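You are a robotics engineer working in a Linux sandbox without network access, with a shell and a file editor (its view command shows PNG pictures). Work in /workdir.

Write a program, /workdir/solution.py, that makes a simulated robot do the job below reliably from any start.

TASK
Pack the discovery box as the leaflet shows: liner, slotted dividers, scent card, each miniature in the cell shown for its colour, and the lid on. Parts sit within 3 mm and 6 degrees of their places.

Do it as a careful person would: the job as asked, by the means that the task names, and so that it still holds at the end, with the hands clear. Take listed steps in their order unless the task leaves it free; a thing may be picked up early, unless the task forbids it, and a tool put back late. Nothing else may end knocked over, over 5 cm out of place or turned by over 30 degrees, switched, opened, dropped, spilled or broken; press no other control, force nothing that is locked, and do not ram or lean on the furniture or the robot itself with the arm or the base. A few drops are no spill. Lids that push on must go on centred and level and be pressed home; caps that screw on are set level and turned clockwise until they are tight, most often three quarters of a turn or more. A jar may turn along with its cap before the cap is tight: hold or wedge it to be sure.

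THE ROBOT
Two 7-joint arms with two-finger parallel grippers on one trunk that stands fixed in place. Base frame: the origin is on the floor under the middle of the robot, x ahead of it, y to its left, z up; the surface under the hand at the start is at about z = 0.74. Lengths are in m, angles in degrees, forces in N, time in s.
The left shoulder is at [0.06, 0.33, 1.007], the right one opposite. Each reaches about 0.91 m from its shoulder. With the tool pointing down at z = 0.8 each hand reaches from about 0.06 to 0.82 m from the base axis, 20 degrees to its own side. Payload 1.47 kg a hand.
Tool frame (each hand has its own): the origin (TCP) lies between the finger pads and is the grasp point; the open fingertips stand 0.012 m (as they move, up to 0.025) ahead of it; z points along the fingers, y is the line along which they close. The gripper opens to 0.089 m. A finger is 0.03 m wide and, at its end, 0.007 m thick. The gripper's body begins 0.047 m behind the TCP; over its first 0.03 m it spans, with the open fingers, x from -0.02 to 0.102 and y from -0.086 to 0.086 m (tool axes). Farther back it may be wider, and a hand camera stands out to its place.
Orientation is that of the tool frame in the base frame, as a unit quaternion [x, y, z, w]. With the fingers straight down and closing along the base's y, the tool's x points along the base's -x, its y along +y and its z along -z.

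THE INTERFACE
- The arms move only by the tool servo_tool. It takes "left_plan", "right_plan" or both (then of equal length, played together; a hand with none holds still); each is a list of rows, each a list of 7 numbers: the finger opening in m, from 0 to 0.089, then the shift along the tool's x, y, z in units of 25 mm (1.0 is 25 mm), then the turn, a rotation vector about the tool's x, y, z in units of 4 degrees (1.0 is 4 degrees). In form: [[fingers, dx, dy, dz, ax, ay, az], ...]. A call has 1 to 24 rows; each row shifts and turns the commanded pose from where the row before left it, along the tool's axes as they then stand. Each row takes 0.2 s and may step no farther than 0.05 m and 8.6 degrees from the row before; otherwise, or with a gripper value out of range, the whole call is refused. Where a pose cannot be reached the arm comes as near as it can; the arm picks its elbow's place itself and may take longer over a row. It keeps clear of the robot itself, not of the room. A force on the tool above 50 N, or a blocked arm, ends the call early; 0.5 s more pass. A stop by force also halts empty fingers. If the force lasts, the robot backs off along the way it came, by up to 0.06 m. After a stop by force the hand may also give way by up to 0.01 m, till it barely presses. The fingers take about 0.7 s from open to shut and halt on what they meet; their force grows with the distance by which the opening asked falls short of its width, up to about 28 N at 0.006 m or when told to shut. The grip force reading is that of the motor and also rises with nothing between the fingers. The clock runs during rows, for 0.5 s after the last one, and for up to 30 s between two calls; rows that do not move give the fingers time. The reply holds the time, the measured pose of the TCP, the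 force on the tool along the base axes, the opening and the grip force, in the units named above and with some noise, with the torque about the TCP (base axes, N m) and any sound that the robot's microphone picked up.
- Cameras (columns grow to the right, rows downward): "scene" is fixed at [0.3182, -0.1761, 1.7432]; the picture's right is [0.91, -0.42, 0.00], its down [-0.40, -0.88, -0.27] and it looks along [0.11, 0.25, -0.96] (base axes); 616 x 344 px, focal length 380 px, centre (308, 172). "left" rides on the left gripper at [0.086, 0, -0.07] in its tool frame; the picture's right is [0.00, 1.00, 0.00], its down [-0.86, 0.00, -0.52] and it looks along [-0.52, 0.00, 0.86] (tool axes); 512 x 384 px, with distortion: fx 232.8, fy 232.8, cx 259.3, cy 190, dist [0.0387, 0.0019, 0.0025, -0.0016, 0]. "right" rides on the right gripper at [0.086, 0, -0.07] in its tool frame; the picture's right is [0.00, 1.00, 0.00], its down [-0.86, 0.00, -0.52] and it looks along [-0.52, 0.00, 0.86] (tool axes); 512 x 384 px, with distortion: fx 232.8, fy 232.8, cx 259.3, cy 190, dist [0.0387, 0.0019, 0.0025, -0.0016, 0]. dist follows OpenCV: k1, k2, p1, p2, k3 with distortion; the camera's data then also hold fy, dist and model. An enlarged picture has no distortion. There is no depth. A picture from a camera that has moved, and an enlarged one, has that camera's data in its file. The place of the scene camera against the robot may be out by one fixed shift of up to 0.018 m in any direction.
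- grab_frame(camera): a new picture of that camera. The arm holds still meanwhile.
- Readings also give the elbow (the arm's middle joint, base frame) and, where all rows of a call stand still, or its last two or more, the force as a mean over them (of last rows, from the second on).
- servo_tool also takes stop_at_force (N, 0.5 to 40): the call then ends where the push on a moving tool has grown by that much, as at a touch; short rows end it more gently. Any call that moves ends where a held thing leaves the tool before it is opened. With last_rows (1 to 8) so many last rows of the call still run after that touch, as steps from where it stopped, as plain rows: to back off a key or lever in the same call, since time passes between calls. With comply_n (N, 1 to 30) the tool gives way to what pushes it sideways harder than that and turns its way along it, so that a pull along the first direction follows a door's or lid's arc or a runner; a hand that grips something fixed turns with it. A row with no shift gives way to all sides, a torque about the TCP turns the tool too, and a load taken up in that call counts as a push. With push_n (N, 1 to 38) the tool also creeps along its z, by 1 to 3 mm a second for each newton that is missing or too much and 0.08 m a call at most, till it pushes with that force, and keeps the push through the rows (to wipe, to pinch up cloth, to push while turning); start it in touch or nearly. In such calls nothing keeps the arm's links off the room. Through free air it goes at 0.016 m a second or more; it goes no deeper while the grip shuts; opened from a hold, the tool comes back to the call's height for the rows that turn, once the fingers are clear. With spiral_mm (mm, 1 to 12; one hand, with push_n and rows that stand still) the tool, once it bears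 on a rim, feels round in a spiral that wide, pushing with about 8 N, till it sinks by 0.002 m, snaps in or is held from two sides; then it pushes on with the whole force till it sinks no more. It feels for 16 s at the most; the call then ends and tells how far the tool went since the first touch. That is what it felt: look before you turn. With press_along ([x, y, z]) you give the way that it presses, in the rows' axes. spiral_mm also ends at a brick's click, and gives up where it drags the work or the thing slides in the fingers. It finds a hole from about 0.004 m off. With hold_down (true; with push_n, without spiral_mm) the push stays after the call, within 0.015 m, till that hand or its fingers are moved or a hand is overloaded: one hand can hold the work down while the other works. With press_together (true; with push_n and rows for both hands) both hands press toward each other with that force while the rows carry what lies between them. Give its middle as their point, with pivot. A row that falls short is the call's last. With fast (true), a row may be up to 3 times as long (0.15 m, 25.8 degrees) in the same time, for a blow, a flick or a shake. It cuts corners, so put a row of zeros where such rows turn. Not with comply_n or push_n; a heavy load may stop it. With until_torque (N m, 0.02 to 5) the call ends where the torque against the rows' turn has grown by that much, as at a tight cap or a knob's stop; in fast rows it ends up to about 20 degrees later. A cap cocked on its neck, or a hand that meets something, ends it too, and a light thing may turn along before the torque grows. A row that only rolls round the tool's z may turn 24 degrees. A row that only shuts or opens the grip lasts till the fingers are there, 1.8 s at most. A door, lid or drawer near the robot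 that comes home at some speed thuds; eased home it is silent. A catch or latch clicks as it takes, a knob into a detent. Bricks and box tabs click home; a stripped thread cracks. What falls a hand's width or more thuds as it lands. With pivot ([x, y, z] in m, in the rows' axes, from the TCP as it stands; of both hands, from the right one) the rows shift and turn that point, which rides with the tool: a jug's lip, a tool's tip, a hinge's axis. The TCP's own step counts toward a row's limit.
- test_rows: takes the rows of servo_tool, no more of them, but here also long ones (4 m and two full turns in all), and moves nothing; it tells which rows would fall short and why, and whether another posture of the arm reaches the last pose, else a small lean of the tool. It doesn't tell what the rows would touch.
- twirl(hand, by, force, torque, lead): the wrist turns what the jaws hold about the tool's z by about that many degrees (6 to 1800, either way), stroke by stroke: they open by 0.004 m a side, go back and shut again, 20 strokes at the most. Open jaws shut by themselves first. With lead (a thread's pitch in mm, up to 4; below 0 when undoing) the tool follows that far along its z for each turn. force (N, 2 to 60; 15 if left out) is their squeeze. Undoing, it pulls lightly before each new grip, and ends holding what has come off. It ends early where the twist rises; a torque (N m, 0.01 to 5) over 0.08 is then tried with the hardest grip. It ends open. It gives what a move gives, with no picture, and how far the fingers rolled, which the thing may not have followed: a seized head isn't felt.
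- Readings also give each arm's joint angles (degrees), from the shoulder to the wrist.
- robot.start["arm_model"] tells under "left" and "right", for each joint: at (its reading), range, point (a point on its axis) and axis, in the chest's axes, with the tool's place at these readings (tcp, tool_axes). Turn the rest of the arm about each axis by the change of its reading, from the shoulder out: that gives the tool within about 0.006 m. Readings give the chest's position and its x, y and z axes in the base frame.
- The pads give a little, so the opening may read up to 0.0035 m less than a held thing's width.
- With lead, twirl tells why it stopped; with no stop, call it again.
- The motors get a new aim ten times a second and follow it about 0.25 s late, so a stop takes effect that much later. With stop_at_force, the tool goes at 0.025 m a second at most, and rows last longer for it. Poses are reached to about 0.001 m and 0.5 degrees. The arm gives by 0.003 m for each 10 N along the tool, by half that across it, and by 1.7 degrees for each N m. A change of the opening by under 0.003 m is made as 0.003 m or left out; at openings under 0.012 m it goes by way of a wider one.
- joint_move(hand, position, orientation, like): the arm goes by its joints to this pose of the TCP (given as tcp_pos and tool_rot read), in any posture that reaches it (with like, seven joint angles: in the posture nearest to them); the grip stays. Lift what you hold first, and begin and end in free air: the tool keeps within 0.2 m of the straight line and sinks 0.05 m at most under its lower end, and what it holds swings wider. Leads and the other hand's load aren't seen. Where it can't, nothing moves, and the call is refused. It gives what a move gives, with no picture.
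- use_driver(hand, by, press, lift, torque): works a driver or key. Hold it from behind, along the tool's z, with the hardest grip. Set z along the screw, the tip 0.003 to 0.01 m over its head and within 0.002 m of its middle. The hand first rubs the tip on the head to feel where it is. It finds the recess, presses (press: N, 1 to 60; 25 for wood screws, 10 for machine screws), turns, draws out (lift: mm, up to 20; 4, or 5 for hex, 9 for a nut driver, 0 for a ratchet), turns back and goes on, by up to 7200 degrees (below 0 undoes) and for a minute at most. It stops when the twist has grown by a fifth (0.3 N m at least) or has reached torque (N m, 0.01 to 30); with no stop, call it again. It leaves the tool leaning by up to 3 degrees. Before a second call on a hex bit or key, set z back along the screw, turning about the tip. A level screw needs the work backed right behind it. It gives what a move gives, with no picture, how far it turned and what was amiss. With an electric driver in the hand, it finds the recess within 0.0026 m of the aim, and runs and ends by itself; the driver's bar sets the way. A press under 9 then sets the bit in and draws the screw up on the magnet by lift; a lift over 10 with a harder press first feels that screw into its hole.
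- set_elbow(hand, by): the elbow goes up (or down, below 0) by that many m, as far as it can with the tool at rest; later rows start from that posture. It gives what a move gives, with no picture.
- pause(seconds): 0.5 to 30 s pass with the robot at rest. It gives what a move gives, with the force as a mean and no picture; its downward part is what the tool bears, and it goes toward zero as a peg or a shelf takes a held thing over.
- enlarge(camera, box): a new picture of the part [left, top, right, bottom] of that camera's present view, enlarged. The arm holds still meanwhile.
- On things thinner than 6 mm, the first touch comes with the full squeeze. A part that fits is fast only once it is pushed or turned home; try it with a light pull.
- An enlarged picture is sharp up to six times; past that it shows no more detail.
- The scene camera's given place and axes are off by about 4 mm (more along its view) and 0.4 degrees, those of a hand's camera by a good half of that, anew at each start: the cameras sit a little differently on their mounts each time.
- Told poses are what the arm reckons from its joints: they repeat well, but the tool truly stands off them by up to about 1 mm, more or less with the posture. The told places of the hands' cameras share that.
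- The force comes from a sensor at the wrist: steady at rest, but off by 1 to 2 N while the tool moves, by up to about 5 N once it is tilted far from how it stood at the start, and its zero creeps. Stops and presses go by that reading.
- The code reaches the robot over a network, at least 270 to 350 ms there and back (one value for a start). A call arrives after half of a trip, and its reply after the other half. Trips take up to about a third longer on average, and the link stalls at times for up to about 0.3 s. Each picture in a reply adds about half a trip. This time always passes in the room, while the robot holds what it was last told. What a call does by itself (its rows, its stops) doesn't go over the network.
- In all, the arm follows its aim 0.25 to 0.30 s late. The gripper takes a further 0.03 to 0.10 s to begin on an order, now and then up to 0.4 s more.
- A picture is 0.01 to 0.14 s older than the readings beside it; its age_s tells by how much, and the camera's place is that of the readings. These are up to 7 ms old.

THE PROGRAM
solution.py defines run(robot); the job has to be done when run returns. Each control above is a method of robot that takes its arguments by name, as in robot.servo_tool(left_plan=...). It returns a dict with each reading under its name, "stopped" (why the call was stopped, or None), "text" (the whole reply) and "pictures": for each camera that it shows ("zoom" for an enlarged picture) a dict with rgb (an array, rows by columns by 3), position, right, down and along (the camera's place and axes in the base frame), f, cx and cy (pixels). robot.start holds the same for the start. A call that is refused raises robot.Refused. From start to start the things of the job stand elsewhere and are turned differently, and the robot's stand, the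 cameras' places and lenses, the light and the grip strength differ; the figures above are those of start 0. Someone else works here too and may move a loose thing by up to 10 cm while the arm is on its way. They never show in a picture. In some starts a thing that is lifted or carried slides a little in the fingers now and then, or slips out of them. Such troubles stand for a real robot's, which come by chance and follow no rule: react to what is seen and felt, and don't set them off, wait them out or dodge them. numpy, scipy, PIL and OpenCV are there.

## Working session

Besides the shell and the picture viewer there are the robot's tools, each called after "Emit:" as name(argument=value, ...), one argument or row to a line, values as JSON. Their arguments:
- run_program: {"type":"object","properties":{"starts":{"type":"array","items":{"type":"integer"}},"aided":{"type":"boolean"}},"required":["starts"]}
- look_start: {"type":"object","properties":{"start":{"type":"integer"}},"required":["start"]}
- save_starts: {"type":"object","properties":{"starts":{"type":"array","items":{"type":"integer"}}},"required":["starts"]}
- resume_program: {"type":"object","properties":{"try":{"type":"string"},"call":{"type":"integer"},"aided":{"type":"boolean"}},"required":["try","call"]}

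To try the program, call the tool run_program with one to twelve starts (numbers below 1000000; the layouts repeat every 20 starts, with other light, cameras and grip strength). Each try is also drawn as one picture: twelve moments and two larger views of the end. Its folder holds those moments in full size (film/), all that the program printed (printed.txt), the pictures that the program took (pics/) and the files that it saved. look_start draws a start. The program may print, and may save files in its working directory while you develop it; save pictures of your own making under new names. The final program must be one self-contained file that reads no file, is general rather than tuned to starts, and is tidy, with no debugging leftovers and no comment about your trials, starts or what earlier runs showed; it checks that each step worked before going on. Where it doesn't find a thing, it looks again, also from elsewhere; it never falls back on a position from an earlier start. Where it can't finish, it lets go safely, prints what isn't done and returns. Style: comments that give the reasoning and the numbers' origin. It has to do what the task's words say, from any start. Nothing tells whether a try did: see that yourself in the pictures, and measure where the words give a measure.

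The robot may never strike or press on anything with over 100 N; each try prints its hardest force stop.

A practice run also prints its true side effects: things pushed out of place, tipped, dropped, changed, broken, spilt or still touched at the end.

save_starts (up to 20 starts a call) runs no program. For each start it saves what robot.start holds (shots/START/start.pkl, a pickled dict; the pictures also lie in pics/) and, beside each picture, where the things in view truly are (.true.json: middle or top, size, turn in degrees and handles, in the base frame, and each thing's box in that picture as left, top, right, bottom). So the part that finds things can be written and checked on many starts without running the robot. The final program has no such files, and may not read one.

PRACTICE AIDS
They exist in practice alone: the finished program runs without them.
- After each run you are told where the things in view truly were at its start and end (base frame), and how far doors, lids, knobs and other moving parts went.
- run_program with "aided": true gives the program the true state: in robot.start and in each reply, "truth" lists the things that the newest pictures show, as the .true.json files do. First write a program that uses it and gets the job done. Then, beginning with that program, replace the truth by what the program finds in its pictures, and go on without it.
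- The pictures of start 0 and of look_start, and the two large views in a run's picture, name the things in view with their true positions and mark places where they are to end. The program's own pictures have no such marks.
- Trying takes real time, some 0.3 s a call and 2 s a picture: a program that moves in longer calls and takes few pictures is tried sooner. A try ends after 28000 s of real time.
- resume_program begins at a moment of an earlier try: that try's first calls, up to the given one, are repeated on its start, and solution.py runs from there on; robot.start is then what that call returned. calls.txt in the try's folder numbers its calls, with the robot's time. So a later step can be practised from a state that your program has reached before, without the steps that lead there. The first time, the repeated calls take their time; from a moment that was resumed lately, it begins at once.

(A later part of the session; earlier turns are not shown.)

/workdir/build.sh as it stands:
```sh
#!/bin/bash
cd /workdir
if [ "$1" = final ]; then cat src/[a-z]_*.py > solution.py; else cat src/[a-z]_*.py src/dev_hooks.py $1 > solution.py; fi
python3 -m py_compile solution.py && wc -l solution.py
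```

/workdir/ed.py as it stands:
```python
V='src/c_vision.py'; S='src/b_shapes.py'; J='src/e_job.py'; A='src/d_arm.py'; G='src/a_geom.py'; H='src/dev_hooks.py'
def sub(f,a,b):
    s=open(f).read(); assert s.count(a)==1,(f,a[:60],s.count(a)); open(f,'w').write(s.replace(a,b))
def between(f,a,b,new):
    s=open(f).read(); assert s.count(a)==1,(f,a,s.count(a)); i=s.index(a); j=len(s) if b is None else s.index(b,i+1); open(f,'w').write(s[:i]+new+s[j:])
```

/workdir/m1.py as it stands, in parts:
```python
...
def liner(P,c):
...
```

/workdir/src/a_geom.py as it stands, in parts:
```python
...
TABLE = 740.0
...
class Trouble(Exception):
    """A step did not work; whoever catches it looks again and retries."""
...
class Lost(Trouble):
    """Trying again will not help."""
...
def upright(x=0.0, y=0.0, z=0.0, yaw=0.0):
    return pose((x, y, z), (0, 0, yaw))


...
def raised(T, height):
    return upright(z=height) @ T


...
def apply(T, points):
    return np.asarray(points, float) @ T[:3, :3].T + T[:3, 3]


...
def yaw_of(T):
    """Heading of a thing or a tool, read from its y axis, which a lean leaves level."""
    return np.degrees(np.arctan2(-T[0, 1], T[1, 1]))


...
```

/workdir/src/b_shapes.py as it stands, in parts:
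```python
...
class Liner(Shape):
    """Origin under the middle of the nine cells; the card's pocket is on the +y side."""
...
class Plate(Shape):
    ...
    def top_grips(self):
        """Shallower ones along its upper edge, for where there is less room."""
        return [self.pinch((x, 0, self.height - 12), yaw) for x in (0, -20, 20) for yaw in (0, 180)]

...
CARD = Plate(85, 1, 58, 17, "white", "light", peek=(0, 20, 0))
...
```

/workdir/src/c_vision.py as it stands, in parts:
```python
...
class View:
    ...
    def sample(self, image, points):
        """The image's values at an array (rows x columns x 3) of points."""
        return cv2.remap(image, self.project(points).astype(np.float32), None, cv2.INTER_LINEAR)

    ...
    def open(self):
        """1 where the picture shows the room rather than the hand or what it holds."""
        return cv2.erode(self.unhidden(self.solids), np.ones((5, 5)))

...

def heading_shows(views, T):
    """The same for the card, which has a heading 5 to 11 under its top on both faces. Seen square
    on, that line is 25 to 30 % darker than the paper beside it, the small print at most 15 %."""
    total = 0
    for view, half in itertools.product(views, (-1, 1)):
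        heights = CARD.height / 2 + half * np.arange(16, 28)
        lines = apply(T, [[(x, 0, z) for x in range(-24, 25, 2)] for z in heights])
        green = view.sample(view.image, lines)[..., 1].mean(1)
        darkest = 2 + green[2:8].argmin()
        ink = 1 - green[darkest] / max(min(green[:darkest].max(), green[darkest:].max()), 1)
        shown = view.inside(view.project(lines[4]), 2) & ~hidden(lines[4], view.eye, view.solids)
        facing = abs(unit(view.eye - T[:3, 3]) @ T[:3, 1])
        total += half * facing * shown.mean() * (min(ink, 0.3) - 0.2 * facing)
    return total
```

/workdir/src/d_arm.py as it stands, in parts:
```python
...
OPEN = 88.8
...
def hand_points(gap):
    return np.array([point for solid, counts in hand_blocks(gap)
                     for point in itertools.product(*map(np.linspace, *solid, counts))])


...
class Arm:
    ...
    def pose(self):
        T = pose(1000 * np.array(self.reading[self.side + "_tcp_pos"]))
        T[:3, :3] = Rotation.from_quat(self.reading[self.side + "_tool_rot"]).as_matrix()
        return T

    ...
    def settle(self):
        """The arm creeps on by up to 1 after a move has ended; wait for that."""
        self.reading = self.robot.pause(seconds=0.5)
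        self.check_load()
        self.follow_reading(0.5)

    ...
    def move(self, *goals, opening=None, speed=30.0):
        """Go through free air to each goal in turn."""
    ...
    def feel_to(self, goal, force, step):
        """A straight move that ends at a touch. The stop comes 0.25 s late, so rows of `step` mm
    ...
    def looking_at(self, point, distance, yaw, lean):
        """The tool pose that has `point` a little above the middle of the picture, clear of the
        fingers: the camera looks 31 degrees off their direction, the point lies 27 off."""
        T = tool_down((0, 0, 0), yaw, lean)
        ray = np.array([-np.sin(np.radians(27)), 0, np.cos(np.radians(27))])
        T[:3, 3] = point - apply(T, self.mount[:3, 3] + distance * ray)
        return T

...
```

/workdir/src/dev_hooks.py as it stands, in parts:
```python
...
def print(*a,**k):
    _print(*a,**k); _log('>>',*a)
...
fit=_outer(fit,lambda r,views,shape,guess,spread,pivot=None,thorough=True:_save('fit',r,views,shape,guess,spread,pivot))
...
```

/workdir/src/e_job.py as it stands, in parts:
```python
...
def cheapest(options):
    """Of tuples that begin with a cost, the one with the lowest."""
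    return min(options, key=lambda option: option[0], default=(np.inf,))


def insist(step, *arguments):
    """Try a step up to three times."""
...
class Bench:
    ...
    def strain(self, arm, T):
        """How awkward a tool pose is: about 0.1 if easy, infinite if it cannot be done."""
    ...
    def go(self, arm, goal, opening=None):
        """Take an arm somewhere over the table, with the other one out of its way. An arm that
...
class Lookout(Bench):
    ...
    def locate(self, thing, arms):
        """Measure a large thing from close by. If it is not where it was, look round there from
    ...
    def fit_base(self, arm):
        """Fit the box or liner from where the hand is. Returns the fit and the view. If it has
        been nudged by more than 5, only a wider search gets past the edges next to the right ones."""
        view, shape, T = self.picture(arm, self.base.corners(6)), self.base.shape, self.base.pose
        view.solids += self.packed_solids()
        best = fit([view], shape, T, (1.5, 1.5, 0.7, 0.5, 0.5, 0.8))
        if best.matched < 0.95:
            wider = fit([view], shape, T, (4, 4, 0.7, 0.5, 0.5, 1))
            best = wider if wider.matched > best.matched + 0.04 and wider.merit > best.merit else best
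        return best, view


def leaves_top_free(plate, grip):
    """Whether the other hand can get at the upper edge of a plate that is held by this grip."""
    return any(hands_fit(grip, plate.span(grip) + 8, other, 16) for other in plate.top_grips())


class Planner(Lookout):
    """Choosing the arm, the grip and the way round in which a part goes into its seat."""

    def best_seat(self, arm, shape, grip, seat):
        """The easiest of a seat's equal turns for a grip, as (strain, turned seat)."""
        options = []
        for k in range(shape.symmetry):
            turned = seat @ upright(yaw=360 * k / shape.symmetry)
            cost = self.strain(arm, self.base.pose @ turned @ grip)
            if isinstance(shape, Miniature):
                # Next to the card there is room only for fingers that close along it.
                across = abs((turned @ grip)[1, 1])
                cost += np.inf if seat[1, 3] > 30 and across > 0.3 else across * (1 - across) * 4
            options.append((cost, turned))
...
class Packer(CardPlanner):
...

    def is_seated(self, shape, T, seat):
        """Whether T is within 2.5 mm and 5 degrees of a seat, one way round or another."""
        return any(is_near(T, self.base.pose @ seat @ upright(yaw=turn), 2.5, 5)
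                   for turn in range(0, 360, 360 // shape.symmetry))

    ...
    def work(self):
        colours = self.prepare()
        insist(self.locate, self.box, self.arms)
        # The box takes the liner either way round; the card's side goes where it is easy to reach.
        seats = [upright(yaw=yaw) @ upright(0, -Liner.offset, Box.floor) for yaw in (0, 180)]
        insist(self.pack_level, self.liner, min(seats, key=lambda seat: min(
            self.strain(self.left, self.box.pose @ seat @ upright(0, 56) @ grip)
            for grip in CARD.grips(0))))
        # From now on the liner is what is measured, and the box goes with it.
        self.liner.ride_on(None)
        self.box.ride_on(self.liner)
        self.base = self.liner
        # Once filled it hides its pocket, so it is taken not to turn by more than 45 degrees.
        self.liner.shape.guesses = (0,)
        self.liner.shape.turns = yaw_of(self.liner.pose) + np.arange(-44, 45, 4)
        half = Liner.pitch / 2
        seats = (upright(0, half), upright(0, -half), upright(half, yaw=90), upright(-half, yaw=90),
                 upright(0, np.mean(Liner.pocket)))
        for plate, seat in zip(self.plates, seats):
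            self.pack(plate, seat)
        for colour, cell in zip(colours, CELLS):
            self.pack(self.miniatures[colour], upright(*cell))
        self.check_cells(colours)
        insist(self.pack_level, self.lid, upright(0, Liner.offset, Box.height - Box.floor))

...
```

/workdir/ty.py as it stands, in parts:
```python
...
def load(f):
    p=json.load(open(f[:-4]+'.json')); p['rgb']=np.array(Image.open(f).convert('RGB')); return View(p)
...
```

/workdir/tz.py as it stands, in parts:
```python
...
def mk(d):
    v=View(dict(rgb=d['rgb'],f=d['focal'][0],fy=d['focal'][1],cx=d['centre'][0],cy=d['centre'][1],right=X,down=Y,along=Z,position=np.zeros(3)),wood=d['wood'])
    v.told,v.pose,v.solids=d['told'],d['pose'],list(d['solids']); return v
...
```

View /workdir/m.png

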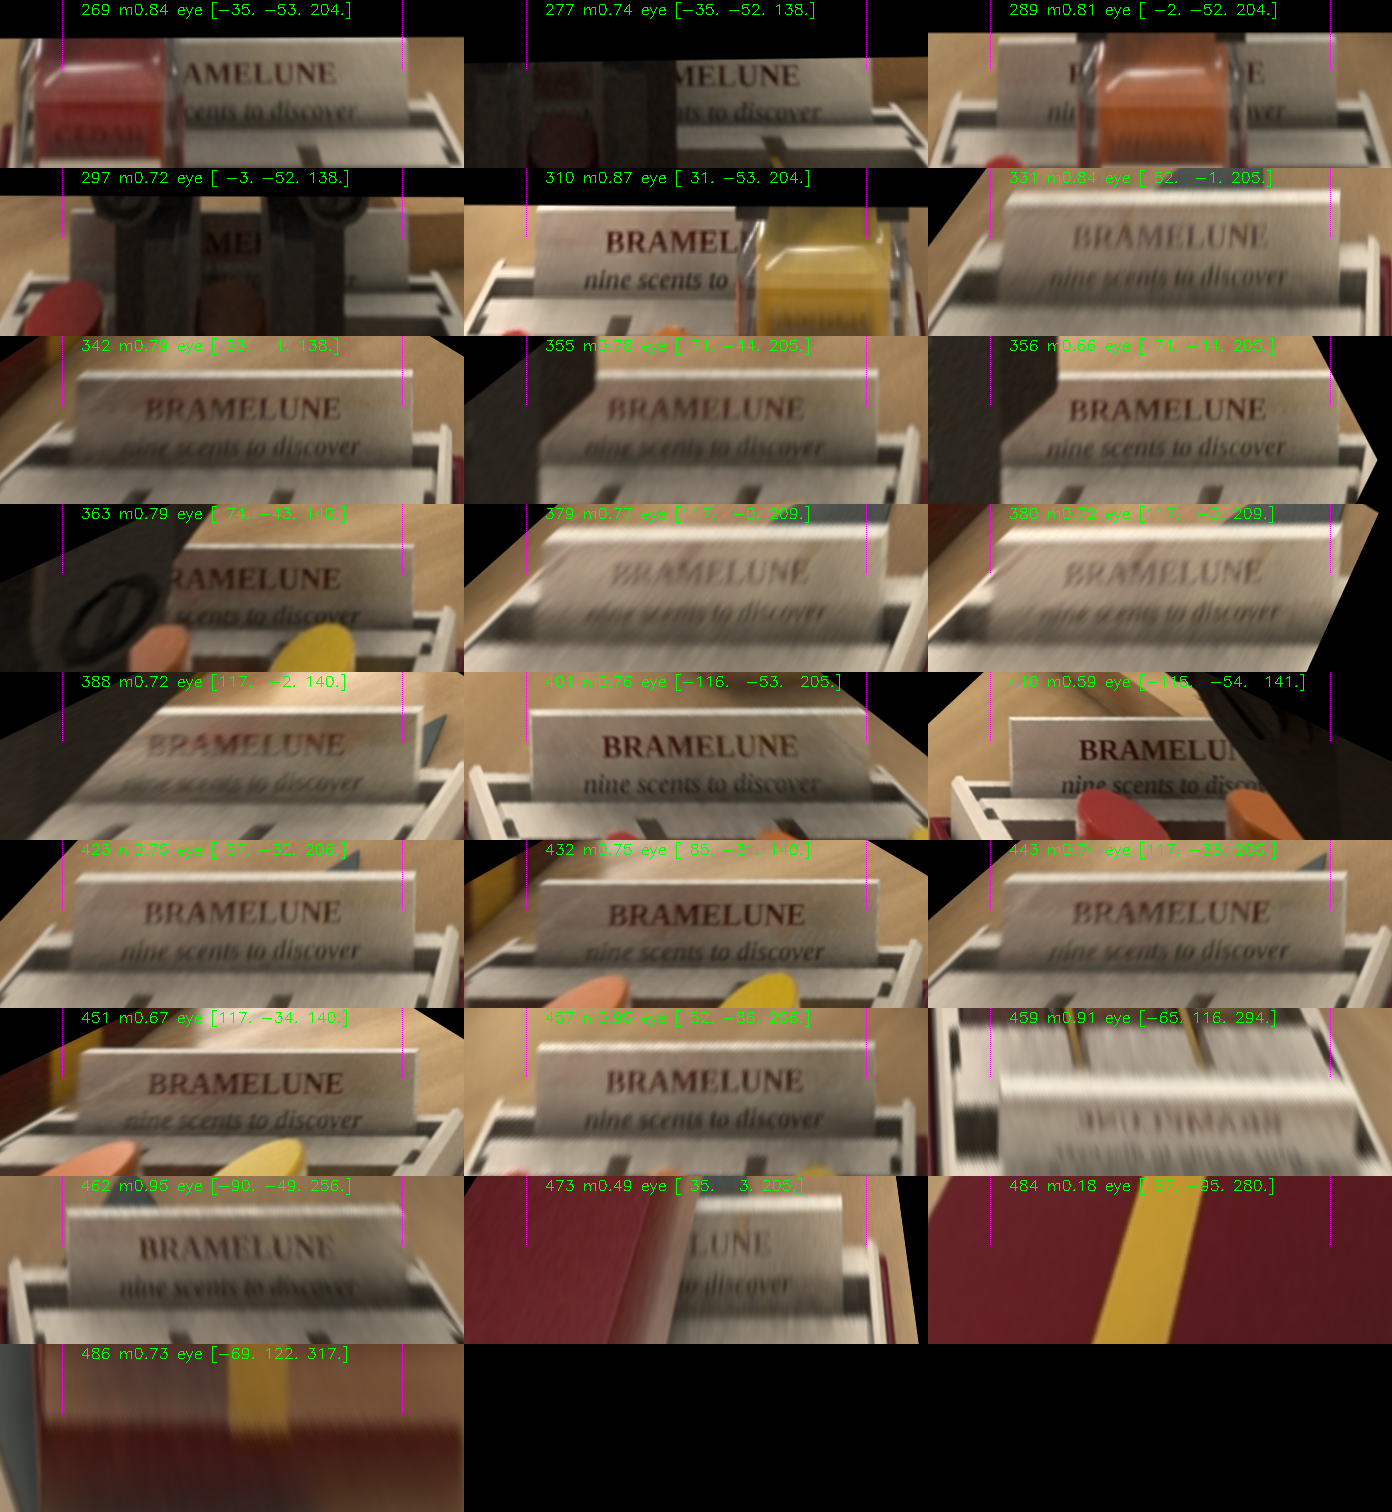

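```bash
cd /workdir && python - <<'E'
from ed import *
sub(V,'''def heading_shows(views, T):''','''def card_offset(view, seat):
    """How far along its pocket a view square on to the card shows it from its seat; None if that
    is unclear. Only its ends make two upright edges that lie a card's length apart."""
    x, z = np.meshgrid(np.arange(-54, 54.1, 0.25), np.arange(42, 54))
    sheet = view.sample(view.image, apply(seat, np.dstack([x, 0 * x, z])))
    contrast = np.linalg.norm(sheet[:, 4:] - sheet[:, :-4], axis=2)
    edges, length = np.mean(contrast / (contrast + 20), 0), round(4 * CARD.length)
    # A card that leans looks up to 1 longer or shorter.
    pairs = [(edges[k] * edges[k + n], (x[0, k + 2] + x[0, k + n + 2]) / 2)
             for n in range(length - 4, length + 5) for k in range(len(edges) - n)]
    score, offset = max(pairs)
    rival = max(other for other, place in pairs if abs(place - offset) > 1.5)
    return (offset if score > 1.5 * rival else None), score, rival


def heading_shows(views, T):''')
E
cat > ub.py <<'E'
exec(open('tz.py').read().split("if __name__")[0])
for run in sorted(glob.glob('runs/086*')):
    for d in pickle.load(open(run+'/cardviews.pkl','rb')):
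        v=mk(d); v.solids+=d['packed']
        r=fit([v],Liner(),d['liner'],(1.5, 1.5, 0.7, 0.5, 0.5, 0.8))
        tool=d['solids'][0][0]
        o=card_offset(v,r.pose@upright(0,55.85))
        print(run[-4:],d['side'],d['lean'],o[0],np.round(o[1:],2),round(o[1]/o[2],1),'low',round(apply(tool,hand_points(OPEN))[:,2].min()-TABLE),[card_offset(v,r.pose@upright(s,55.85))[0] for s in (-7,4)])
E
python ub.py | sed 's/np.float64//g'
```

```text
1202 90 -18 0.0 [0.49 0.07] 7.1 low 142 [(7.0), (-4.0)]
1202 90 0 -0.125 [0.46 0.05] 8.5 low 157 [(6.875), (-4.125)]
1202 90 55 0.0 [0.73 0.1 ] 7.2 low 145 [(7.0), (-4.0)]
1202 90 72 -0.125 [0.72 0.15] 4.7 low 118 [(6.875), (-4.125)]
1202 270 -18 0.0 [0.64 0.07] 9.6 low 143 [(7.0), (-4.0)]
1202 270 0 0.0 [0.47 0.08] 5.6 low 157 [(7.0), (-4.0)]
1210 90 -18 -1.0 [0.61 0.06] 9.5 low 144 [(6.0), (-5.0)]
1210 90 0 -1.0 [0.32 0.1 ] 3.1 low 156 [(6.0), (-5.0)]
1210 90 55 -0.875 [0.65 0.1 ] 6.6 low 147 [(6.125), (-4.875)]
1210 90 72 -0.875 [0.7  0.06] 10.8 low 118 [(6.125), (-4.875)]
1210 270 -18 -0.875 [0.66 0.07] 10.1 low 143 [(6.125), (-4.875)]
1210 270 0 -0.875 [0.49 0.11] 4.3 low 156 [(6.125), (-4.875)]
1210 270 55 -1.0 [0.51 0.1 ] 4.9 low 146 [(6.0), (-5.0)]
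1210 270 72 -1.0 [0.56 0.07] 8.1 low 118 [(6.0), (-5.0)]
1211 90 -18 1.25 [0.33 0.06] 5.4 low 142 [(8.25), (-2.75)]
1211 90 0 1.375 [0.34 0.09] 3.9 low 156 [(8.375), (-2.625)]
1211 270 -18 1.375 [0.71 0.12] 5.7 low 143 [(8.375), (-2.625)]
1211 270 0 1.125 [0.64 0.1 ] 6.6 low 156 [(8.125), (-2.875)]
1211 270 55 1.125 [0.34 0.09] 3.9 low 146 [(8.125), (-2.875)]
1211 270 72 1.25 [0.34 0.06] 6.0 low 120 [(8.25), (-2.75)]
1212 90 -18 0.625 [0.54 0.07] 7.2 low 141 [(7.625), (-3.375)]
1212 90 0 0.625 [0.39 0.04] 9.7 low 154 [(7.625), (-3.375)]
1212 90 55 0.5 [0.72 0.06] 11.4 low 144 [(7.5), (-3.5)]
1212 90 72 0.5 [0.7  0.06] 11.7 low 116 [(7.5), (-3.5)]
1212 270 -18 0.5 [0.65 0.06] 10.3 low 142 [(7.5), (-3.5)]
1212 270 0 0.375 [0.65 0.09] 7.3 low 155 [(7.375), (-3.625)]
1214 90 -18 -0.125 [0.34 0.04] 8.9 low 144 [(6.875), (-4.125)]
1214 90 0 -0.25 [0.47 0.05] 8.9 low 155 [(6.75), (-4.25)]
1214 90 55 0.0 [0.63 0.1 ] 6.1 low 146 [(7.0), (-4.0)]
1214 270 -18 0.0 [0.69 0.11] 6.5 low 144 [(7.0), (-4.0)]
1214 270 0 0.125 [0.55 0.09] 6.1 low 157 [(7.125), (-3.875)]
1218 90 -18 -0.5 [0.49 0.11] 4.6 low 144 [(6.5), (-4.5)]
1218 90 0 -0.5 [0.31 0.08] 3.7 low 157 [(6.5), (-4.5)]
1218 90 55 -0.25 [0.6  0.08] 7.3 low 145 [(6.75), (-4.25)]
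1218 90 72 -0.25 [0.65 0.07] 9.4 low 118 [(6.75), (-4.25)]
1218 270 -18 -0.375 [0.67 0.08] 8.8 low 145 [(6.625), (-4.375)]
1218 270 0 -0.375 [0.34 0.1 ] 3.4 low 157 [(6.625), (-4.375)]
```

```bash
cd /workdir && python - <<'E'
from ed import *
sub(V,'''    rival = max(other for other, place in pairs if abs(place - offset) > 1.5)
    return (offset if score > 1.5 * rival else None), score, rival
''','''    return offset if all(2 * other < score for other, place in pairs if abs(place - offset) > 1.5) else None
''')
sub(J,'''            best = wider if wider.matched > best.matched + 0.04 and wider.merit > best.merit else best
        return best, view
''','''            best = wider if wider.matched > best.matched + 0.04 and wider.merit > best.merit else best
        return best, view

    def measure_card_offset(self, seat):
        """How far along its pocket the card is from its seat. The liner is fitted in the same
        picture, so the camera's errors drop out."""
        for _ in range(2):
            point, heading = self.card.middle + 16 * Z, yaw_of(self.liner.pose)
            options = [(self.strain(arm, T), arm, T)
                       for arm, yaw, lean in itertools.product(self.arms, (90, 270), (0, 55))
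                       for T in [arm.looking_at(point, 210 + 0.8 * lean, heading + yaw, lean)]]
            for cost, arm, T in sorted(options, key=lambda option: option[0])[:3]:
                if cost < np.inf:
                    self.go(arm, T, OPEN)
                    result, view = self.fit_base(arm)
                    if result.matched < 0.75:
                        break
                    if (offset := card_offset(view, result.pose @ seat)) is not None:
                        return offset
            self.locate(self.liner, self.arms)
        raise Trouble("the scent card does not show in its pocket")
''')
sub(J,'''    def is_seated(self, shape, T, seat):''','''    def centre_card(self, seat):
        """The pocket is 18 longer than the card, and the hand that sets it in sees it edge-on, which
        is good to 2 only. So it is measured afterwards, and slid along if it is over 1 off."""
        for attempt in range(3):
            offset = self.measure_card_offset(seat)
            if abs(offset) <= 1 + attempt / 2:
                return
            _, arm, grip = cheapest((self.strain(arm, self.card.pose @ grip), arm, grip)
                                    for arm in self.arms for grip in CARD.top_grips()[:2])
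            self.go(arm, raised(self.card.pose @ grip, 60), opening=10)
            arm.settle()
            result, _ = self.fit_base(arm)
            if result.matched > 0.75:
                self.liner.pose = result.pose
                if not arm.feel_to(self.card.pose @ grip, 4, 2.5):
                    arm.grip(0)
                    arm.feel_to(pose(-offset * self.liner.pose[:3, 0]) @ arm.aim, 4, 0.5)
                    arm.settle()
                    arm.grip(8)
                arm.move(raised(arm.aim, 30))
        raise Trouble("the scent card is not in the middle of its pocket")

    def is_seated(self, shape, T, seat):''')
sub(J,'''            self.pack(plate, seat)
        for colour, cell''','''            self.pack(plate, seat)
        insist(self.centre_card, seats[-1])
        for colour, cell''')
E
cat > expk.py <<'E'

_pack=Packer.pack
def pack(self,thing,seat):
    if thing is self.card:
        s=np.random.default_rng(int(abs(self.box.pose[0,3]))).choice([-4,-2.5,-1.8,1.8,2.5,4]); print('set off by',s)
        _pack(self,thing,upright(s)@seat); thing.local=upright(-s)@thing.local
    elif thing in self.plates: return
    elif thing is self.liner: _pack(self,thing,seat)
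    else: raise Lost('end of experiment')
Packer.pack=pack
_mco=Packer.measure_card_offset
def mco(self,seat):
    r=_mco(self,seat); print('offset',r); return r
Packer.measure_card_offset=mco
def unpacked(self): return []
Packer.unpacked=unpacked
E
./build.sh expk.py; awk 'length>110' src/[a-z]_*.py
```

```text
2781 solution.py
```

Emit:
run_program(
  starts=[1201,1205,1207,1209,1215],
  aided=true,
)

```text
start 1201: the program ran to its end; ended at 343 s after 124 calls; force stops 0; side effects: none; picture: runs/087_start1201/film.png
truly, at the start (base frame, m): discovery box middle [0.516, 0.072, 0.757], turned 102.0 degrees; grooved liner middle [0.543, 0.333, 0.76], turned 63.0 degrees; black divider middle [0.257, 0.246, 0.77], turned -65.0 degrees; yellow divider middle [0.312, 0.271, 0.77], turned -65.0 degrees; black divider middle [0.284, 0.258, 0.77], turned -65.0 degrees; yellow divider middle [0.339, 0.283, 0.77], turned -65.0 degrees; scent card middle [0.366, 0.296, 0.773], turned -65.0 degrees; red miniature middle [0.562, -0.103, 0.768], turned 89.0 degrees; orange miniature middle [0.504, -0.285, 0.768], turned 114.0 degrees; yellow miniature middle [0.385, 0.058, 0.77], turned 172.0 degrees; green miniature middle [0.673, -0.271, 0.768], turned -170.0 degrees; teal miniature middle [0.451, 0.184, 0.768], turned -36.0 degrees; blue miniature middle [0.275, -0.308, 0.768], turned 76.0 degrees; purple miniature middle [0.563, -0.04, 0.769], turned -28.0 degrees; pink miniature middle [0.47, -0.217, 0.768], turned -32.0 degrees; white miniature middle [0.347, -0.288, 0.768], turned -36.0 degrees
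truly, at the end (base frame, m): discovery box middle [0.517, 0.072, 0.757], turned 101.0 degrees; grooved liner middle [0.518, 0.071, 0.766], turned 102.0 degrees; black divider middle [0.257, 0.246, 0.77], turned -65.0 degrees; yellow divider middle [0.312, 0.271, 0.77], turned -65.0 degrees; black divider middle [0.285, 0.258, 0.77], turned -65.0 degrees; yellow divider middle [0.339, 0.284, 0.77], turned -65.0 degrees; scent card middle [0.467, 0.062, 0.775], turned -78.0 degrees; red miniature middle [0.562, -0.103, 0.768], turned 89.0 degrees; orange miniature middle [0.504, -0.285, 0.768], turned 114.0 degrees; yellow miniature middle [0.385, 0.058, 0.77], turned 172.0 degrees; green miniature middle [0.673, -0.271, 0.768], turned -170.0 degrees; teal miniature middle [0.451, 0.184, 0.768], turned -36.0 degrees; blue miniature middle [0.275, -0.308, 0.768], turned 76.0 degrees; purple miniature middle [0.563, -0.04, 0.769], turned -28.0 degrees; pink miniature middle [0.47, -0.217, 0.768], turned -32.0 degrees; white miniature middle [0.347, -0.288, 0.768], turned -36.0 degrees
set off by 1.8
offset 2.125
offset 0.75
Not done: end of experiment.

start 1205: the program ran to its end; ended at 378 s after 131 calls; force stops 0; side effects: none; picture: runs/087_start1205/film.png
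truly, at the start (base frame, m): discovery box middle [0.58, 0.019, 0.757], turned 0.0 degrees; grooved liner middle [0.629, 0.227, 0.761], turned 48.0 degrees; black divider middle [0.364, 0.312, 0.77], turned -99.0 degrees; yellow divider middle [0.424, 0.302, 0.77], turned -99.0 degrees; black divider middle [0.394, 0.307, 0.77], turned -99.0 degrees; yellow divider middle [0.453, 0.298, 0.77], turned -99.0 degrees; scent card middle [0.483, 0.293, 0.773], turned -99.0 degrees; red miniature middle [0.643, -0.112, 0.768], turned 61.0 degrees; orange miniature middle [0.575, -0.302, 0.768], turned 151.0 degrees; yellow miniature middle [0.374, 0.0, 0.768], turned 83.0 degrees; green miniature middle [0.708, 0.087, 0.768], turned -135.0 degrees; teal miniature middle [0.509, -0.202, 0.768], turned 170.0 degrees; blue miniature middle [0.567, -0.359, 0.768], turned 44.0 degrees; purple miniature middle [0.503, 0.146, 0.77], turned -46.0 degrees; pink miniature middle [0.388, -0.062, 0.768], turned 5.0 degrees; white miniature middle [0.484, -0.03, 0.77], turned 8.0 degrees
truly, at the end (base frame, m): discovery box middle [0.58, 0.019, 0.757], turned 0.0 degrees; grooved liner middle [0.579, 0.019, 0.766], turned 0.0 degrees; black divider middle [0.365, 0.312, 0.77], turned -99.0 degrees; yellow divider middle [0.424, 0.303, 0.77], turned -99.0 degrees; black divider middle [0.395, 0.307, 0.77], turned -99.0 degrees; yellow divider middle [0.454, 0.298, 0.77], turned -99.0 degrees; scent card middle [0.579, 0.072, 0.775], turned 180.0 degrees; red miniature middle [0.643, -0.112, 0.768], turned 61.0 degrees; orange miniature middle [0.575, -0.302, 0.768], turned 151.0 degrees; yellow miniature middle [0.374, 0.0, 0.768], turned 83.0 degrees; green miniature middle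 [0.708, 0.087, 0.768], turned -135.0 degrees; teal miniature middle [0.509, -0.202, 0.768], turned 170.0 degrees; blue miniature middle [0.567, -0.359, 0.768], turned 44.0 degrees; purple miniature middle [0.503, 0.146, 0.77], turned -46.0 degrees; pink miniature middle [0.388, -0.062, 0.768], turned 5.0 degrees; white miniature middle [0.484, -0.03, 0.77], turned 8.0 degrees
set off by -2.5
Trouble: the scent card slipped out of the fingers.
offset -2.625
offset -0.5
Not done: end of experiment.

start 1207: the program ran to its end; ended at 486 s after 176 calls; force stops 0; side effects: none; picture: runs/087_start1207/film.png
truly, at the start (base frame, m): discovery box middle [0.411, 0.072, 0.756], turned -112.0 degrees; grooved liner middle [0.579, 0.312, 0.76], turned -75.0 degrees; black divider middle [0.329, 0.281, 0.77], turned -91.0 degrees; yellow divider middle [0.389, 0.279, 0.77], turned -91.0 degrees; black divider middle [0.359, 0.28, 0.77], turned -91.0 degrees; yellow divider middle [0.419, 0.279, 0.77], turned -91.0 degrees; scent card middle [0.449, 0.278, 0.773], turned -91.0 degrees; red miniature middle [0.525, 0.088, 0.77], turned -179.0 degrees; orange miniature middle [0.598, 0.152, 0.77], turned 122.0 degrees; yellow miniature middle [0.688, 0.167, 0.768], turned -38.0 degrees; green miniature middle [0.747, -0.195, 0.768], turned 79.0 degrees; teal miniature middle [0.426, -0.275, 0.768], turned -50.0 degrees; blue miniature middle [0.392, -0.21, 0.768], turned -149.0 degrees; purple miniature middle [0.541, 0.166, 0.77], turned -24.0 degrees; pink miniature middle [0.628, -0.014, 0.769], turned 21.0 degrees; white miniature middle [0.696, 0.089, 0.768], turned 6.0 degrees
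truly, at the end (base frame, m): discovery box middle [0.41, 0.071, 0.756], turned -112.0 degrees; grooved liner middle [0.41, 0.07, 0.765], turned -111.0 degrees; black divider middle [0.328, 0.281, 0.77], turned -92.0 degrees; yellow divider middle [0.388, 0.279, 0.77], turned -92.0 degrees; black divider middle [0.358, 0.28, 0.77], turned -92.0 degrees; yellow divider middle [0.418, 0.279, 0.77], turned -92.0 degrees; scent card middle [0.458, 0.051, 0.775], turned -112.0 degrees; red miniature middle [0.525, 0.088, 0.77], turned -179.0 degrees; orange miniature middle [0.598, 0.152, 0.77], turned 122.0 degrees; yellow miniature middle [0.688, 0.167, 0.768], turned -38.0 degrees; green miniature middle [0.747, -0.195, 0.768], turned 79.0 degrees; teal miniature middle [0.426, -0.275, 0.768], turned -50.0 degrees; blue miniature middle [0.392, -0.21, 0.768], turned -149.0 degrees; purple miniature middle [0.541, 0.166, 0.77], turned -24.0 degrees; pink miniature middle [0.628, -0.014, 0.769], turned 21.0 degrees; white miniature middle [0.696, 0.089, 0.768], turned 6.0 degrees
Trouble: the liner slipped out of the fingers.
set off by -1.8
offset -1.5
offset 0.375
Not done: end of experiment.

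start 1209: the program ran to its end; ended at 352 s after 122 calls; force stops 0; side effects: none; picture: runs/087_start1209/film.png
truly, at the start (base frame, m): discovery box middle [0.663, 0.004, 0.757], turned -27.0 degrees; grooved liner middle [0.654, 0.281, 0.76], turned 134.0 degrees; black divider middle [0.389, 0.233, 0.77], turned -89.0 degrees; yellow divider middle [0.449, 0.234, 0.77], turned -89.0 degrees; black divider middle [0.419, 0.233, 0.77], turned -89.0 degrees; yellow divider middle [0.479, 0.234, 0.77], turned -89.0 degrees; scent card middle [0.509, 0.235, 0.773], turned -89.0 degrees; red miniature middle [0.569, 0.138, 0.77], turned 3.0 degrees; orange miniature middle [0.582, -0.354, 0.768], turned 149.0 degrees; yellow miniature middle [0.686, -0.132, 0.768], turned -7.0 degrees; green miniature middle [0.729, 0.141, 0.768], turned -165.0 degrees; teal miniature middle [0.459, -0.039, 0.768], turned 139.0 degrees; blue miniature middle [0.475, -0.259, 0.768], turned -23.0 degrees; purple miniature middle [0.428, 0.103, 0.768], turned 82.0 degrees; pink miniature middle [0.707, -0.279, 0.768], turned 63.0 degrees; white miniature middle [0.545, -0.057, 0.769], turned -175.0 degrees
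truly, at the end (base frame, m): discovery box middle [0.662, 0.004, 0.757], turned -27.0 degrees; grooved liner middle [0.662, 0.004, 0.766], turned -27.0 degrees; black divider middle [0.39, 0.233, 0.77], turned -89.0 degrees; yellow divider middle [0.45, 0.234, 0.77], turned -89.0 degrees; black divider middle [0.42, 0.233, 0.77], turned -89.0 degrees; yellow divider middle [0.48, 0.234, 0.77], turned -89.0 degrees; scent card middle [0.685, 0.051, 0.775], turned -27.0 degrees; red miniature middle [0.569, 0.138, 0.77], turned 3.0 degrees; orange miniature middle [0.582, -0.354, 0.768], turned 149.0 degrees; yellow miniature middle [0.686, -0.132, 0.768], turned -7.0 degrees; green miniature middle [0.729, 0.141, 0.768], turned -165.0 degrees; teal miniature middle [0.459, -0.039, 0.768], turned 139.0 degrees; blue miniature middle [0.475, -0.259, 0.768], turned -23.0 degrees; purple miniature middle [0.428, 0.103, 0.768], turned 82.0 degrees; pink miniature middle [0.707, -0.279, 0.768], turned 63.0 degrees; white miniature middle [0.545, -0.057, 0.769], turned -175.0 degrees
set off by -1.8
offset -1.875
offset -0.25
Not done: end of experiment.

start 1215: the program ran to its end; ended at 385 s after 130 calls; force stops 0; side effects: none; picture: runs/087_start1215/film.png
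truly, at the start (base frame, m): discovery box middle [0.534, -0.142, 0.757], turned 158.0 degrees; grooved liner middle [0.692, 0.238, 0.76], turned 95.0 degrees; black divider middle [0.369, 0.231, 0.77], turned -96.0 degrees; yellow divider middle [0.429, 0.225, 0.77], turned -96.0 degrees; black divider middle [0.399, 0.228, 0.77], turned -96.0 degrees; yellow divider middle [0.459, 0.221, 0.77], turned -96.0 degrees; scent card middle [0.488, 0.218, 0.773], turned -96.0 degrees; red miniature middle [0.485, 0.035, 0.77], turned 132.0 degrees; orange miniature middle [0.567, -0.474, 0.768], turned 99.0 degrees; yellow miniature middle [0.574, -0.292, 0.768], turned 63.0 degrees; green miniature middle [0.543, -0.409, 0.768], turned 82.0 degrees; teal miniature middle [0.332, -0.06, 0.768], turned 117.0 degrees; blue miniature middle [0.356, -0.134, 0.768], turned -27.0 degrees; purple miniature middle [0.468, -0.321, 0.768], turned 76.0 degrees; pink miniature middle [0.385, 0.087, 0.768], turned 169.0 degrees; white miniature middle [0.744, -0.352, 0.768], turned 144.0 degrees
truly, at the end (base frame, m): discovery box middle [0.534, -0.143, 0.757], turned 159.0 degrees; grooved liner middle [0.534, -0.143, 0.766], turned -21.0 degrees; black divider middle [0.37, 0.231, 0.77], turned -96.0 degrees; yellow divider middle [0.43, 0.224, 0.77], turned -96.0 degrees; black divider middle [0.4, 0.228, 0.77], turned -96.0 degrees; yellow divider middle [0.46, 0.221, 0.77], turned -96.0 degrees; scent card middle [0.554, -0.093, 0.775], turned -21.0 degrees; red miniature middle [0.485, 0.035, 0.77], turned 132.0 degrees; orange miniature middle [0.567, -0.474, 0.768], turned 99.0 degrees; yellow miniature middle [0.574, -0.292, 0.768], turned 63.0 degrees; green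 miniature middle [0.543, -0.409, 0.768], turned 82.0 degrees; teal miniature middle [0.332, -0.06, 0.768], turned 117.0 degrees; blue miniature middle [0.356, -0.134, 0.768], turned -27.0 degrees; purple miniature middle [0.468, -0.321, 0.768], turned 76.0 degrees; pink miniature middle [0.385, 0.087, 0.768], turned 169.0 degrees; white miniature middle [0.744, -0.352, 0.768], turned 144.0 degrees
set off by -2.5
Trouble: the left hand did not arrive (5 mm short).
offset -3.0
offset 0.0
Not done: end of experiment.
```

```bash
cd /workdir; cp -r src old/src_087; grep -n -B8 -A6 "did not arrive" runs/087_start1215/log.txt | cut -c1-190; echo; grep -A32 "offset -3.0" runs/087_start1215/log.txt | cut -c1-190
```

```text
54-   fit008 Rack m=0.97 n=477 [429.8 224.3 741.2 yaw -96.3 tilt 0.5] d=[-2.3, -0.39, 0.16, 0.5, 0.17, -0.26] 
55-   fit009 Plate m=0.99 n=97 [489.7 217.6 745.7 yaw -96.4 tilt 0.4] d=[0.14, 0.27, 0.02, -0.17, 0.01, -0.1] 
56-   plan left span 1 tool [489.3 217.4 811.1 yaw 83.6 tilt 0.4] effort 0.2 place None 0s
57-pick left scent card  c92 j=[102, -34, -78, 132, -38, 63, 17] [457.2 207.4 905.9 yaw 150.2 tilt 0.3]
58-   feel l 836>811 short=0.0 err=[0.8, 0.4, 0.6] dF=[0.1, -0.1, 0.5] dQ=[-0.02, -0.02, 0.0] gap=9.5 c94
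59-   feel l 811>831 short=0.0 err=[0.5, 0.5, 0.4] dF=[1.3, 0.2, -0.6] dQ=[0.05, -0.02, -0.01] gap=1.0 c96
60-line_up left  c96 j=[116, -50, -94, 128, -59, 64, -40] [489.8 217.9 831.5 yaw 83.7 tilt 0.6]
61-   joint_move [-14.4, -39.5, 0.0, 135.6, -0.2, 83.9, -14.6] [0.3302, 0.3998, 1.0599] c99
62:>> Trouble: the left hand did not arrive (5 mm short).
63-line_up left  c101 j=[24, 46, 28, 70, -22, 70, 32] [548.4 -110.2 881.0 yaw 158.7 tilt 0.1]
64-   fit010 Liner m=1.00 n=201 [534.2 -146.4 746.9 yaw -21.1 tilt 0.3] d=[0.62, -1.74, 0.46, -0.1, -0.1, 0.3] 
65-   fit011 Plate m=1.00 n=106 [544.8 -110.2 811.4 yaw -21.4 tilt 0.6] d=[0.31, 0.19, 0.05, 0.2, 0.1, 0.22] 
66-   feel l 863>847 short=0.0 err=[0.3, 0.7, -0.3] dF=[0.1, -0.2, 0.0] dQ=[0.02, -0.02, 0.0] gap=1.0 c109
67-   feel l 847>817 short=0.0 err=[-0.2, -0.1, -0.5] dF=[-0.2, 0.4, 0.0] dQ=[-0.04, 0.05, -0.0] gap=1.0 c110
68-   feel l 817>807 short=6.6 err=[-0.3, -0.1, 6.6] dF=[0.0, 0.0, 0.5] dQ=[0.0, -0.05, -0.01] gap=1.0 c111

>> offset -3.0
   fit014 Liner m=1.00 n=205 [533.9 -147.1 746.8 yaw -21.2 tilt 0.2] d=[-0.09, -0.76, -0.11, -0.15, -0.06, -0.11] 
   feel r 878>817 short=0.0 err=[0.5, 0.3, 0.8] dF=[0.0, 0.0, 0.2] dQ=[0.01, -0.01, 0.0] gap=10.1 c122
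   feel r 817>817 short=0.0 err=[0.5, 0.2, 1.0] dF=[0.2, 0.5, 0.2] dQ=[-0.03, 0.0, -0.01] gap=1.0 c124
   fit015 Liner m=0.90 n=159 [534.2 -146.5 746.2 yaw -21.1 tilt 0.1] d=[0.11, 0.62, -0.57, -0.1, -0.01, 0.12] 
   fit016 Liner m=0.90 n=159 [534.2 -146.5 746.2 yaw -21.1 tilt 0.1] d=[0.11, 0.64, -0.55, -0.09, -0.01, 0.13] 
>> offset 0.0
>> Not done: end of experiment.
real 309s cpu 17s
```

```bash
cd /workdir && cat lc.sh; for s in 1107 1111; do echo == $s; grep -v "^   spot\|^   cap\|^   mount" runs/084_start$s/log.txt | tail -42 | cut -c1-200; done
```

```text
#!/bin/bash
sed -n '/^DROP/,/card given up/p' $1/log.txt | grep -v "^   spot\|^overview\|^locate_fallen\|^examine_fallen\|joint_move\|short=0.0\|heading\| Rack " | cut -c1-170 | sed 's/ j=.*//; s/dQ=[^]]*]//; s/d=\[[^]]*]//; s/err=[^]]*]//; s/dF=[^]]*]//; s/ slots.*//; s/\.0\b//g; s/  */ /g'
== 1107
   fit041 Miniature m=0.95 n=123 [539.6 165.9 741.3 yaw 65.8 tilt 0.9] d=[1.73, -0.23, 0.31, -0.93, 0.06, 5.78] 
pick left purple miniature  c228 j=[7, 14, 13, 115, -4, 51, -8] [544.8 161.5 876.2 yaw 150.0 tilt 0.0]
   feel l 835>808 short=0.0 err=[-0.1, 0.4, 0.2] dF=[-0.3, 0.1, -0.4] dQ=[0.02, 0.04, 0.01] gap=24.4 c230
   feel l 808>828 short=0.0 err=[-0.6, 0.9, -0.0] dF=[0.0, 0.1, -0.9] dQ=[-0.0, -0.01, -0.01] gap=14.8 c232
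put_aside left c232 j=[8, 17, 12, 120, -5, 42, -2] [538.0 167.3 828.2 yaw 155.9 tilt 0.9]
set_down left  c232 j=[8, 17, 12, 120, -5, 42, -2] [538.0 167.3 828.2 yaw 155.9 tilt 0.9]
   STOP c233 stopped in row 4 (left hand): the held thing left the tool; the commanded pose is now the measured one [0.5383, 0.1672, 0.903] [0.3307, -0.4007, 1.0591] 0.0 0.0888
>> Trouble: the purple miniature slipped out of the fingers.
locate_fallen scent card  c233
examine_fallen scent card   c233
   loose042 Plate m=1.00 n=151 [467.6 175.7 753.3 yaw -18.9 tilt 80.8] d=[0.0, 0.0, -0.0, -0.0, -0.0, 0.0] merit 1.11 mid [439. 171. 758.] slots 0.00
   heading 0.43
   TRUE [([0.44, 0.171, 0.757], -77.0, 81)]
rescue_card c240
overview c240
   route 5 edge 302.0 card [439.4 170.5 757.9] None 0s
   route 9 edge 302.0 card [439.4 170.5 757.9] [(37, 55, [493.0, 183.0], -77), (16, 20, [497.0, 163.0], -77), (1, 140, [634.0, 195.0], -77), (6, 125, [539.0, 255.0], 12), (21, 85, [520.0, 338.0], 12),
clear_away purple miniature c254
locate_miniature purple miniature  c254
   blobs [[563.0, 155.0, 773.0]]
examine purple miniature  c262
   fallen043 Miniature m=0.93 n=140 [542.0 162.2 751.9 yaw -15.7 tilt 46.0] d=[-20.97, 7.18, -21.07, 6.35, 45.68, -14.78] mid [561. 157. 771.] axis [ 0.69 -0.19  0.69] ['TRUE [0.563, 0.157, 0.771] yaw
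pick left purple miniature  c269 j=[64, 27, -51, 106, 24, 59, 2] [572.8 155.1 889.4 yaw 179.8 tilt 0.0]
   feel l 839>807 short=0.0 err=[0.7, -0.3, 0.8] dF=[0.0, -0.2, 1.5] dQ=[-0.01, 0.01, -0.0] gap=24.4 c271
   feel l 807>827 short=0.0 err=[0.7, 0.2, 0.4] dF=[0.3, 1.2, -4.7] dQ=[0.15, -0.05, -0.03] gap=14.4 c273
put_aside left c273 j=[54, 46, -44, 87, 23, 74, 2] [586.0 148.0 827.2 yaw 175.1 tilt 15.8]
set_down left  c273 j=[54, 46, -44, 87, 23, 74, 2] [586.0 148.0 827.2 yaw 175.1 tilt 15.8]
   feel l 882>828 short=0.0 err=[0.4, 0.0, 0.8] dF=[0.4, -0.2, -0.1] dQ=[0.03, -0.05, -0.01] gap=14.4 c275
   feel l 828>804 short=9.1 err=[1.0, -0.2, 9.1] dF=[0.2, -0.7, 1.1] dQ=[0.01, 0.07, -0.0] gap=14.4 c276
   route 5 edge 302.0 card [439.4 170.5 757.9] None 1s
   route 9 edge 302.0 card [439.4 170.5 757.9] [(37, 55, [493.0, 183.0], -77), (16, 20, [497.0, 163.0], -77), (1, 140, [634.0, 195.0], -77), (6, 125, [539.0, 255.0], 12), (21, 85, [520.0, 338.0], 12),
clear_away orange miniature c278
locate_miniature orange miniature  c278
   joint_move [-14.1, -39.7, -0.3, 135.7, -0.2, 83.8, -14.6] [0.3297, 0.4001, 1.0604] c280
   fit044 Miniature m=0.07 n=102 [600.2 152.5 741.0 yaw 1.8 tilt 0.8] d=[0.19, 0.47, -0.02, -0.65, 0.4, 1.81] 
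>> The orange miniature is not as it was; looking for it.
   blobs [[710.0, 52.0, 761.0]]
examine orange miniature  c289
   fallen045 Miniature m=0.90 n=138 [661.5 55.7 755.0 yaw -8.7 tilt 89.7] d=[-48.51, 3.73, -5.99, 6.34, 90.17, -7.27] mid [689.  52. 755.] axis [ 0.99 -0.15 -0.01] ['TRUE [0.69, 0.052, 0.755] yaw 81.0
>> card given up the orange miniature is in the way and out of reach
>> The box is packed and closed.
real 712s cpu 111s
== 1111
   fit034 Miniature m=0.92 n=103 [226.7 -168.0 741.2 yaw 21.2 tilt 0.3] d=[0.07, -0.54, 0.18, -0.21, 0.22, 6.16] 
pick right teal miniature  c233 j=[-15, -40, 0, 136, 0, 84, -15] [330.1 -399.9 1060.8 yaw -179.8 tilt 0.1]
   feel r 835>808 short=0.0 err=[0.4, -0.2, 0.6] dF=[0.4, 0.1, -0.1] dQ=[-0.01, -0.06, -0.01] gap=24.8 c237
   feel r 808>828 short=0.0 err=[0.3, -0.1, 0.5] dF=[0.1, 0.1, -0.6] dQ=[-0.02, -0.02, 0.0] gap=14.4 c239
put_aside right c239 j=[10, -44, 42, 172, 37, 51, 11] [227.2 -167.8 828.6 yaw -173.8 tilt 0.4]
set_down right  c239 j=[10, -44, 42, 172, 37, 51, 11] [227.2 -167.8 828.6 yaw -173.8 tilt 0.4]
   feel r 877>824 short=0.0 err=[0.4, -0.1, 0.4] dF=[0.0, 0.0, -0.4] dQ=[-0.01, 0.01, 0.01] gap=14.4 c241
   feel r 824>800 short=9.5 err=[0.3, -0.4, 9.5] dF=[0.3, 0.1, 1.0] dQ=[-0.01, -0.03, -0.01] gap=14.4 c242
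   route 5 edge 199.4 card [290.1 -53.2 741.2] None 32s
   route 9 edge 199.4 card [290.1 -53.2 741.2] [(0, 150, [254.0, -199.0], -104), (0, 85, [233.0, -281.0], -104), (9, 150, [282.0, -401.0], 149), (1, 140, [209.0, -520.0], 149), (10, 140, [227.0, -641.
clear_away green miniature c244
locate_miniature green miniature  c244
   fit035 Miniature m=0.98 n=121 [287.3 -218.5 740.8 yaw 68.5 tilt 0.5] d=[1.14, -0.52, -0.22, 0.42, -0.28, -6.48] 
pick right green miniature  c248 j=[-27, -40, 9, 136, 6, 84, -21] [330.4 -400.7 1058.8 yaw 179.9 tilt 0.2]
   feel r 835>808 short=0.0 err=[0.0, 0.4, -0.8] dF=[-0.6, 0.6, 0.4] dQ=[-0.11, 0.04, 0.0] gap=24.4 c252
   feel r 808>828 short=0.0 err=[0.4, 0.4, -0.4] dF=[-0.1, -0.5, -1.2] dQ=[0.06, -0.02, 0.01] gap=14.4 c254
put_aside right c254 j=[-6, -35, 38, 169, 30, 45, -20] [288.1 -218.6 827.3 yaw -156.1 tilt 0.4]
set_down right  c254 j=[-6, -35, 38, 169, 30, 45, -20] [288.1 -218.6 827.3 yaw -156.1 tilt 0.4]
   feel r 876>822 short=0.0 err=[-0.7, 1.0, 0.2] dF=[-0.2, 0.1, 0.1] dQ=[-0.03, -0.0, -0.01] gap=14.4 c256
   feel r 822>798 short=8.7 err=[0.1, 0.7, 8.7] dF=[-0.1, -0.2, 0.8] dQ=[0.01, 0.03, -0.0] gap=14.4 c257
   route 5 edge 199.4 card [290.1 -53.2 741.2] [(0, 150, [254.0, -199.0], -104), (0, 85, [233.0, -281.0], -104), (9, 150, [282.0, -401.0], 149), (1, 140, [209.0, -520.0], 149), (10, 140, [227.0, -641.
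shove scent card right  c259 j=[10, 43, 43, 89, -32, 61, 16] [507.8 82.9 836.6 yaw -134.8 tilt 0.1]
   feel r 830>775 short=0.0 err=[-0.3, 1.3, 0.8] dF=[0.4, -0.4, 0.1] dQ=[0.07, 0.04, 0.0] gap=15.6 c261
   feel r 775>760 short=5.5 err=[-0.2, 0.4, 5.4] dF=[-0.3, -0.4, 0.0] dQ=[-0.04, 0.05, 0.0] gap=15.6 c263
   fit036 Plate m=1.00 n=164 [282.8 -205.3 741.2 yaw -95.9 tilt 89.5] d=[0.47, 0.03, -1.68, -0.08, 0.2, 0.16] 
   route 5 edge 199.4 card [ 254.6 -198.4  741.4] [(0, 115, [227.0, -310.0], -104), (9, 150, [276.0, -429.0], 149), (1, 130, [209.0, -540.0], 149), (10, 115, [241.0, -641.0], 66)] 40s
shove scent card right  c270 j=[1, -26, -45, 166, 25, 72, -142] [251.9 -312.4 863.4 yaw -90.2 tilt 55.0]
   feel r 830>775 short=0.0 err=[0.4, 0.3, 0.3] dF=[0.0, -0.1, 0.1] dQ=[0.0, 0.01, 0.01] gap=16.0 c272
   feel r 775>760 short=5.2 err=[0.4, 0.5, 5.2] dF=[0.0, -0.4, 0.4] dQ=[-0.03, 0.05, -0.01] gap=16.0 c274
   fit037 Plate m=1.00 n=164 [254.5 -318.2 741.2 yaw 49.6 tilt 89.8] d=[0.88, -0.18, -0.81, 0.67, 0.15, 0.17] 
   route 5 edge 199.4 card [ 226.4 -311.1  741.2] [(8, 30, [214.0, -338.0], -126), (9, 95, [245.0, -422.0], 166), (1, 150, [209.0, -568.0], 166), (5, 80, [229.0, -642.0], -136)] 39s
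shove scent card right  c284 j=[45, -55, -36, 134, -29, 95, 20] [329.3 -399.7 1060.7 yaw -179.9 tilt 0.2]
   joint_move [-14.4, -39.5, 0.0, 135.7, 0.0, 83.8, -14.4] [0.3299, 0.3998, 1.0603] c287
   feel r 830>775 short=0.0 err=[0.1, -1.0, 0.3] dF=[0.2, 0.1, -0.2] dQ=[0.02, -0.03, 0.0] gap=16.0 c289
   feel r 775>760 short=5.7 err=[-0.0, -0.8, 5.6] dF=[-0.4, 0.0, 0.1] dQ=[-0.07, 0.03, -0.0] gap=16.0 c291
   fit038 Plate m=1.00 n=164 [237.9 -355.0 741.5 yaw 71.2 tilt 89.8] d=[1.5, 0.42, -1.49, 0.17, 4.95, -0.09] 
   route 5 edge 199.4 card [ 213.  -340.   741.4] None 58s
   route 9 edge 199.4 card [ 213.  -340.   741.4] None 49s
>> card given up the scent card lies flat and cannot be pushed to an edge
>> The box is packed and closed.
   joint_move [-14.2, -39.5, -0.2, 135.7, -0.1, 83.7, -14.6] [0.3304, 0.4002, 1.06] c303
real 1168s cpu 428s
```

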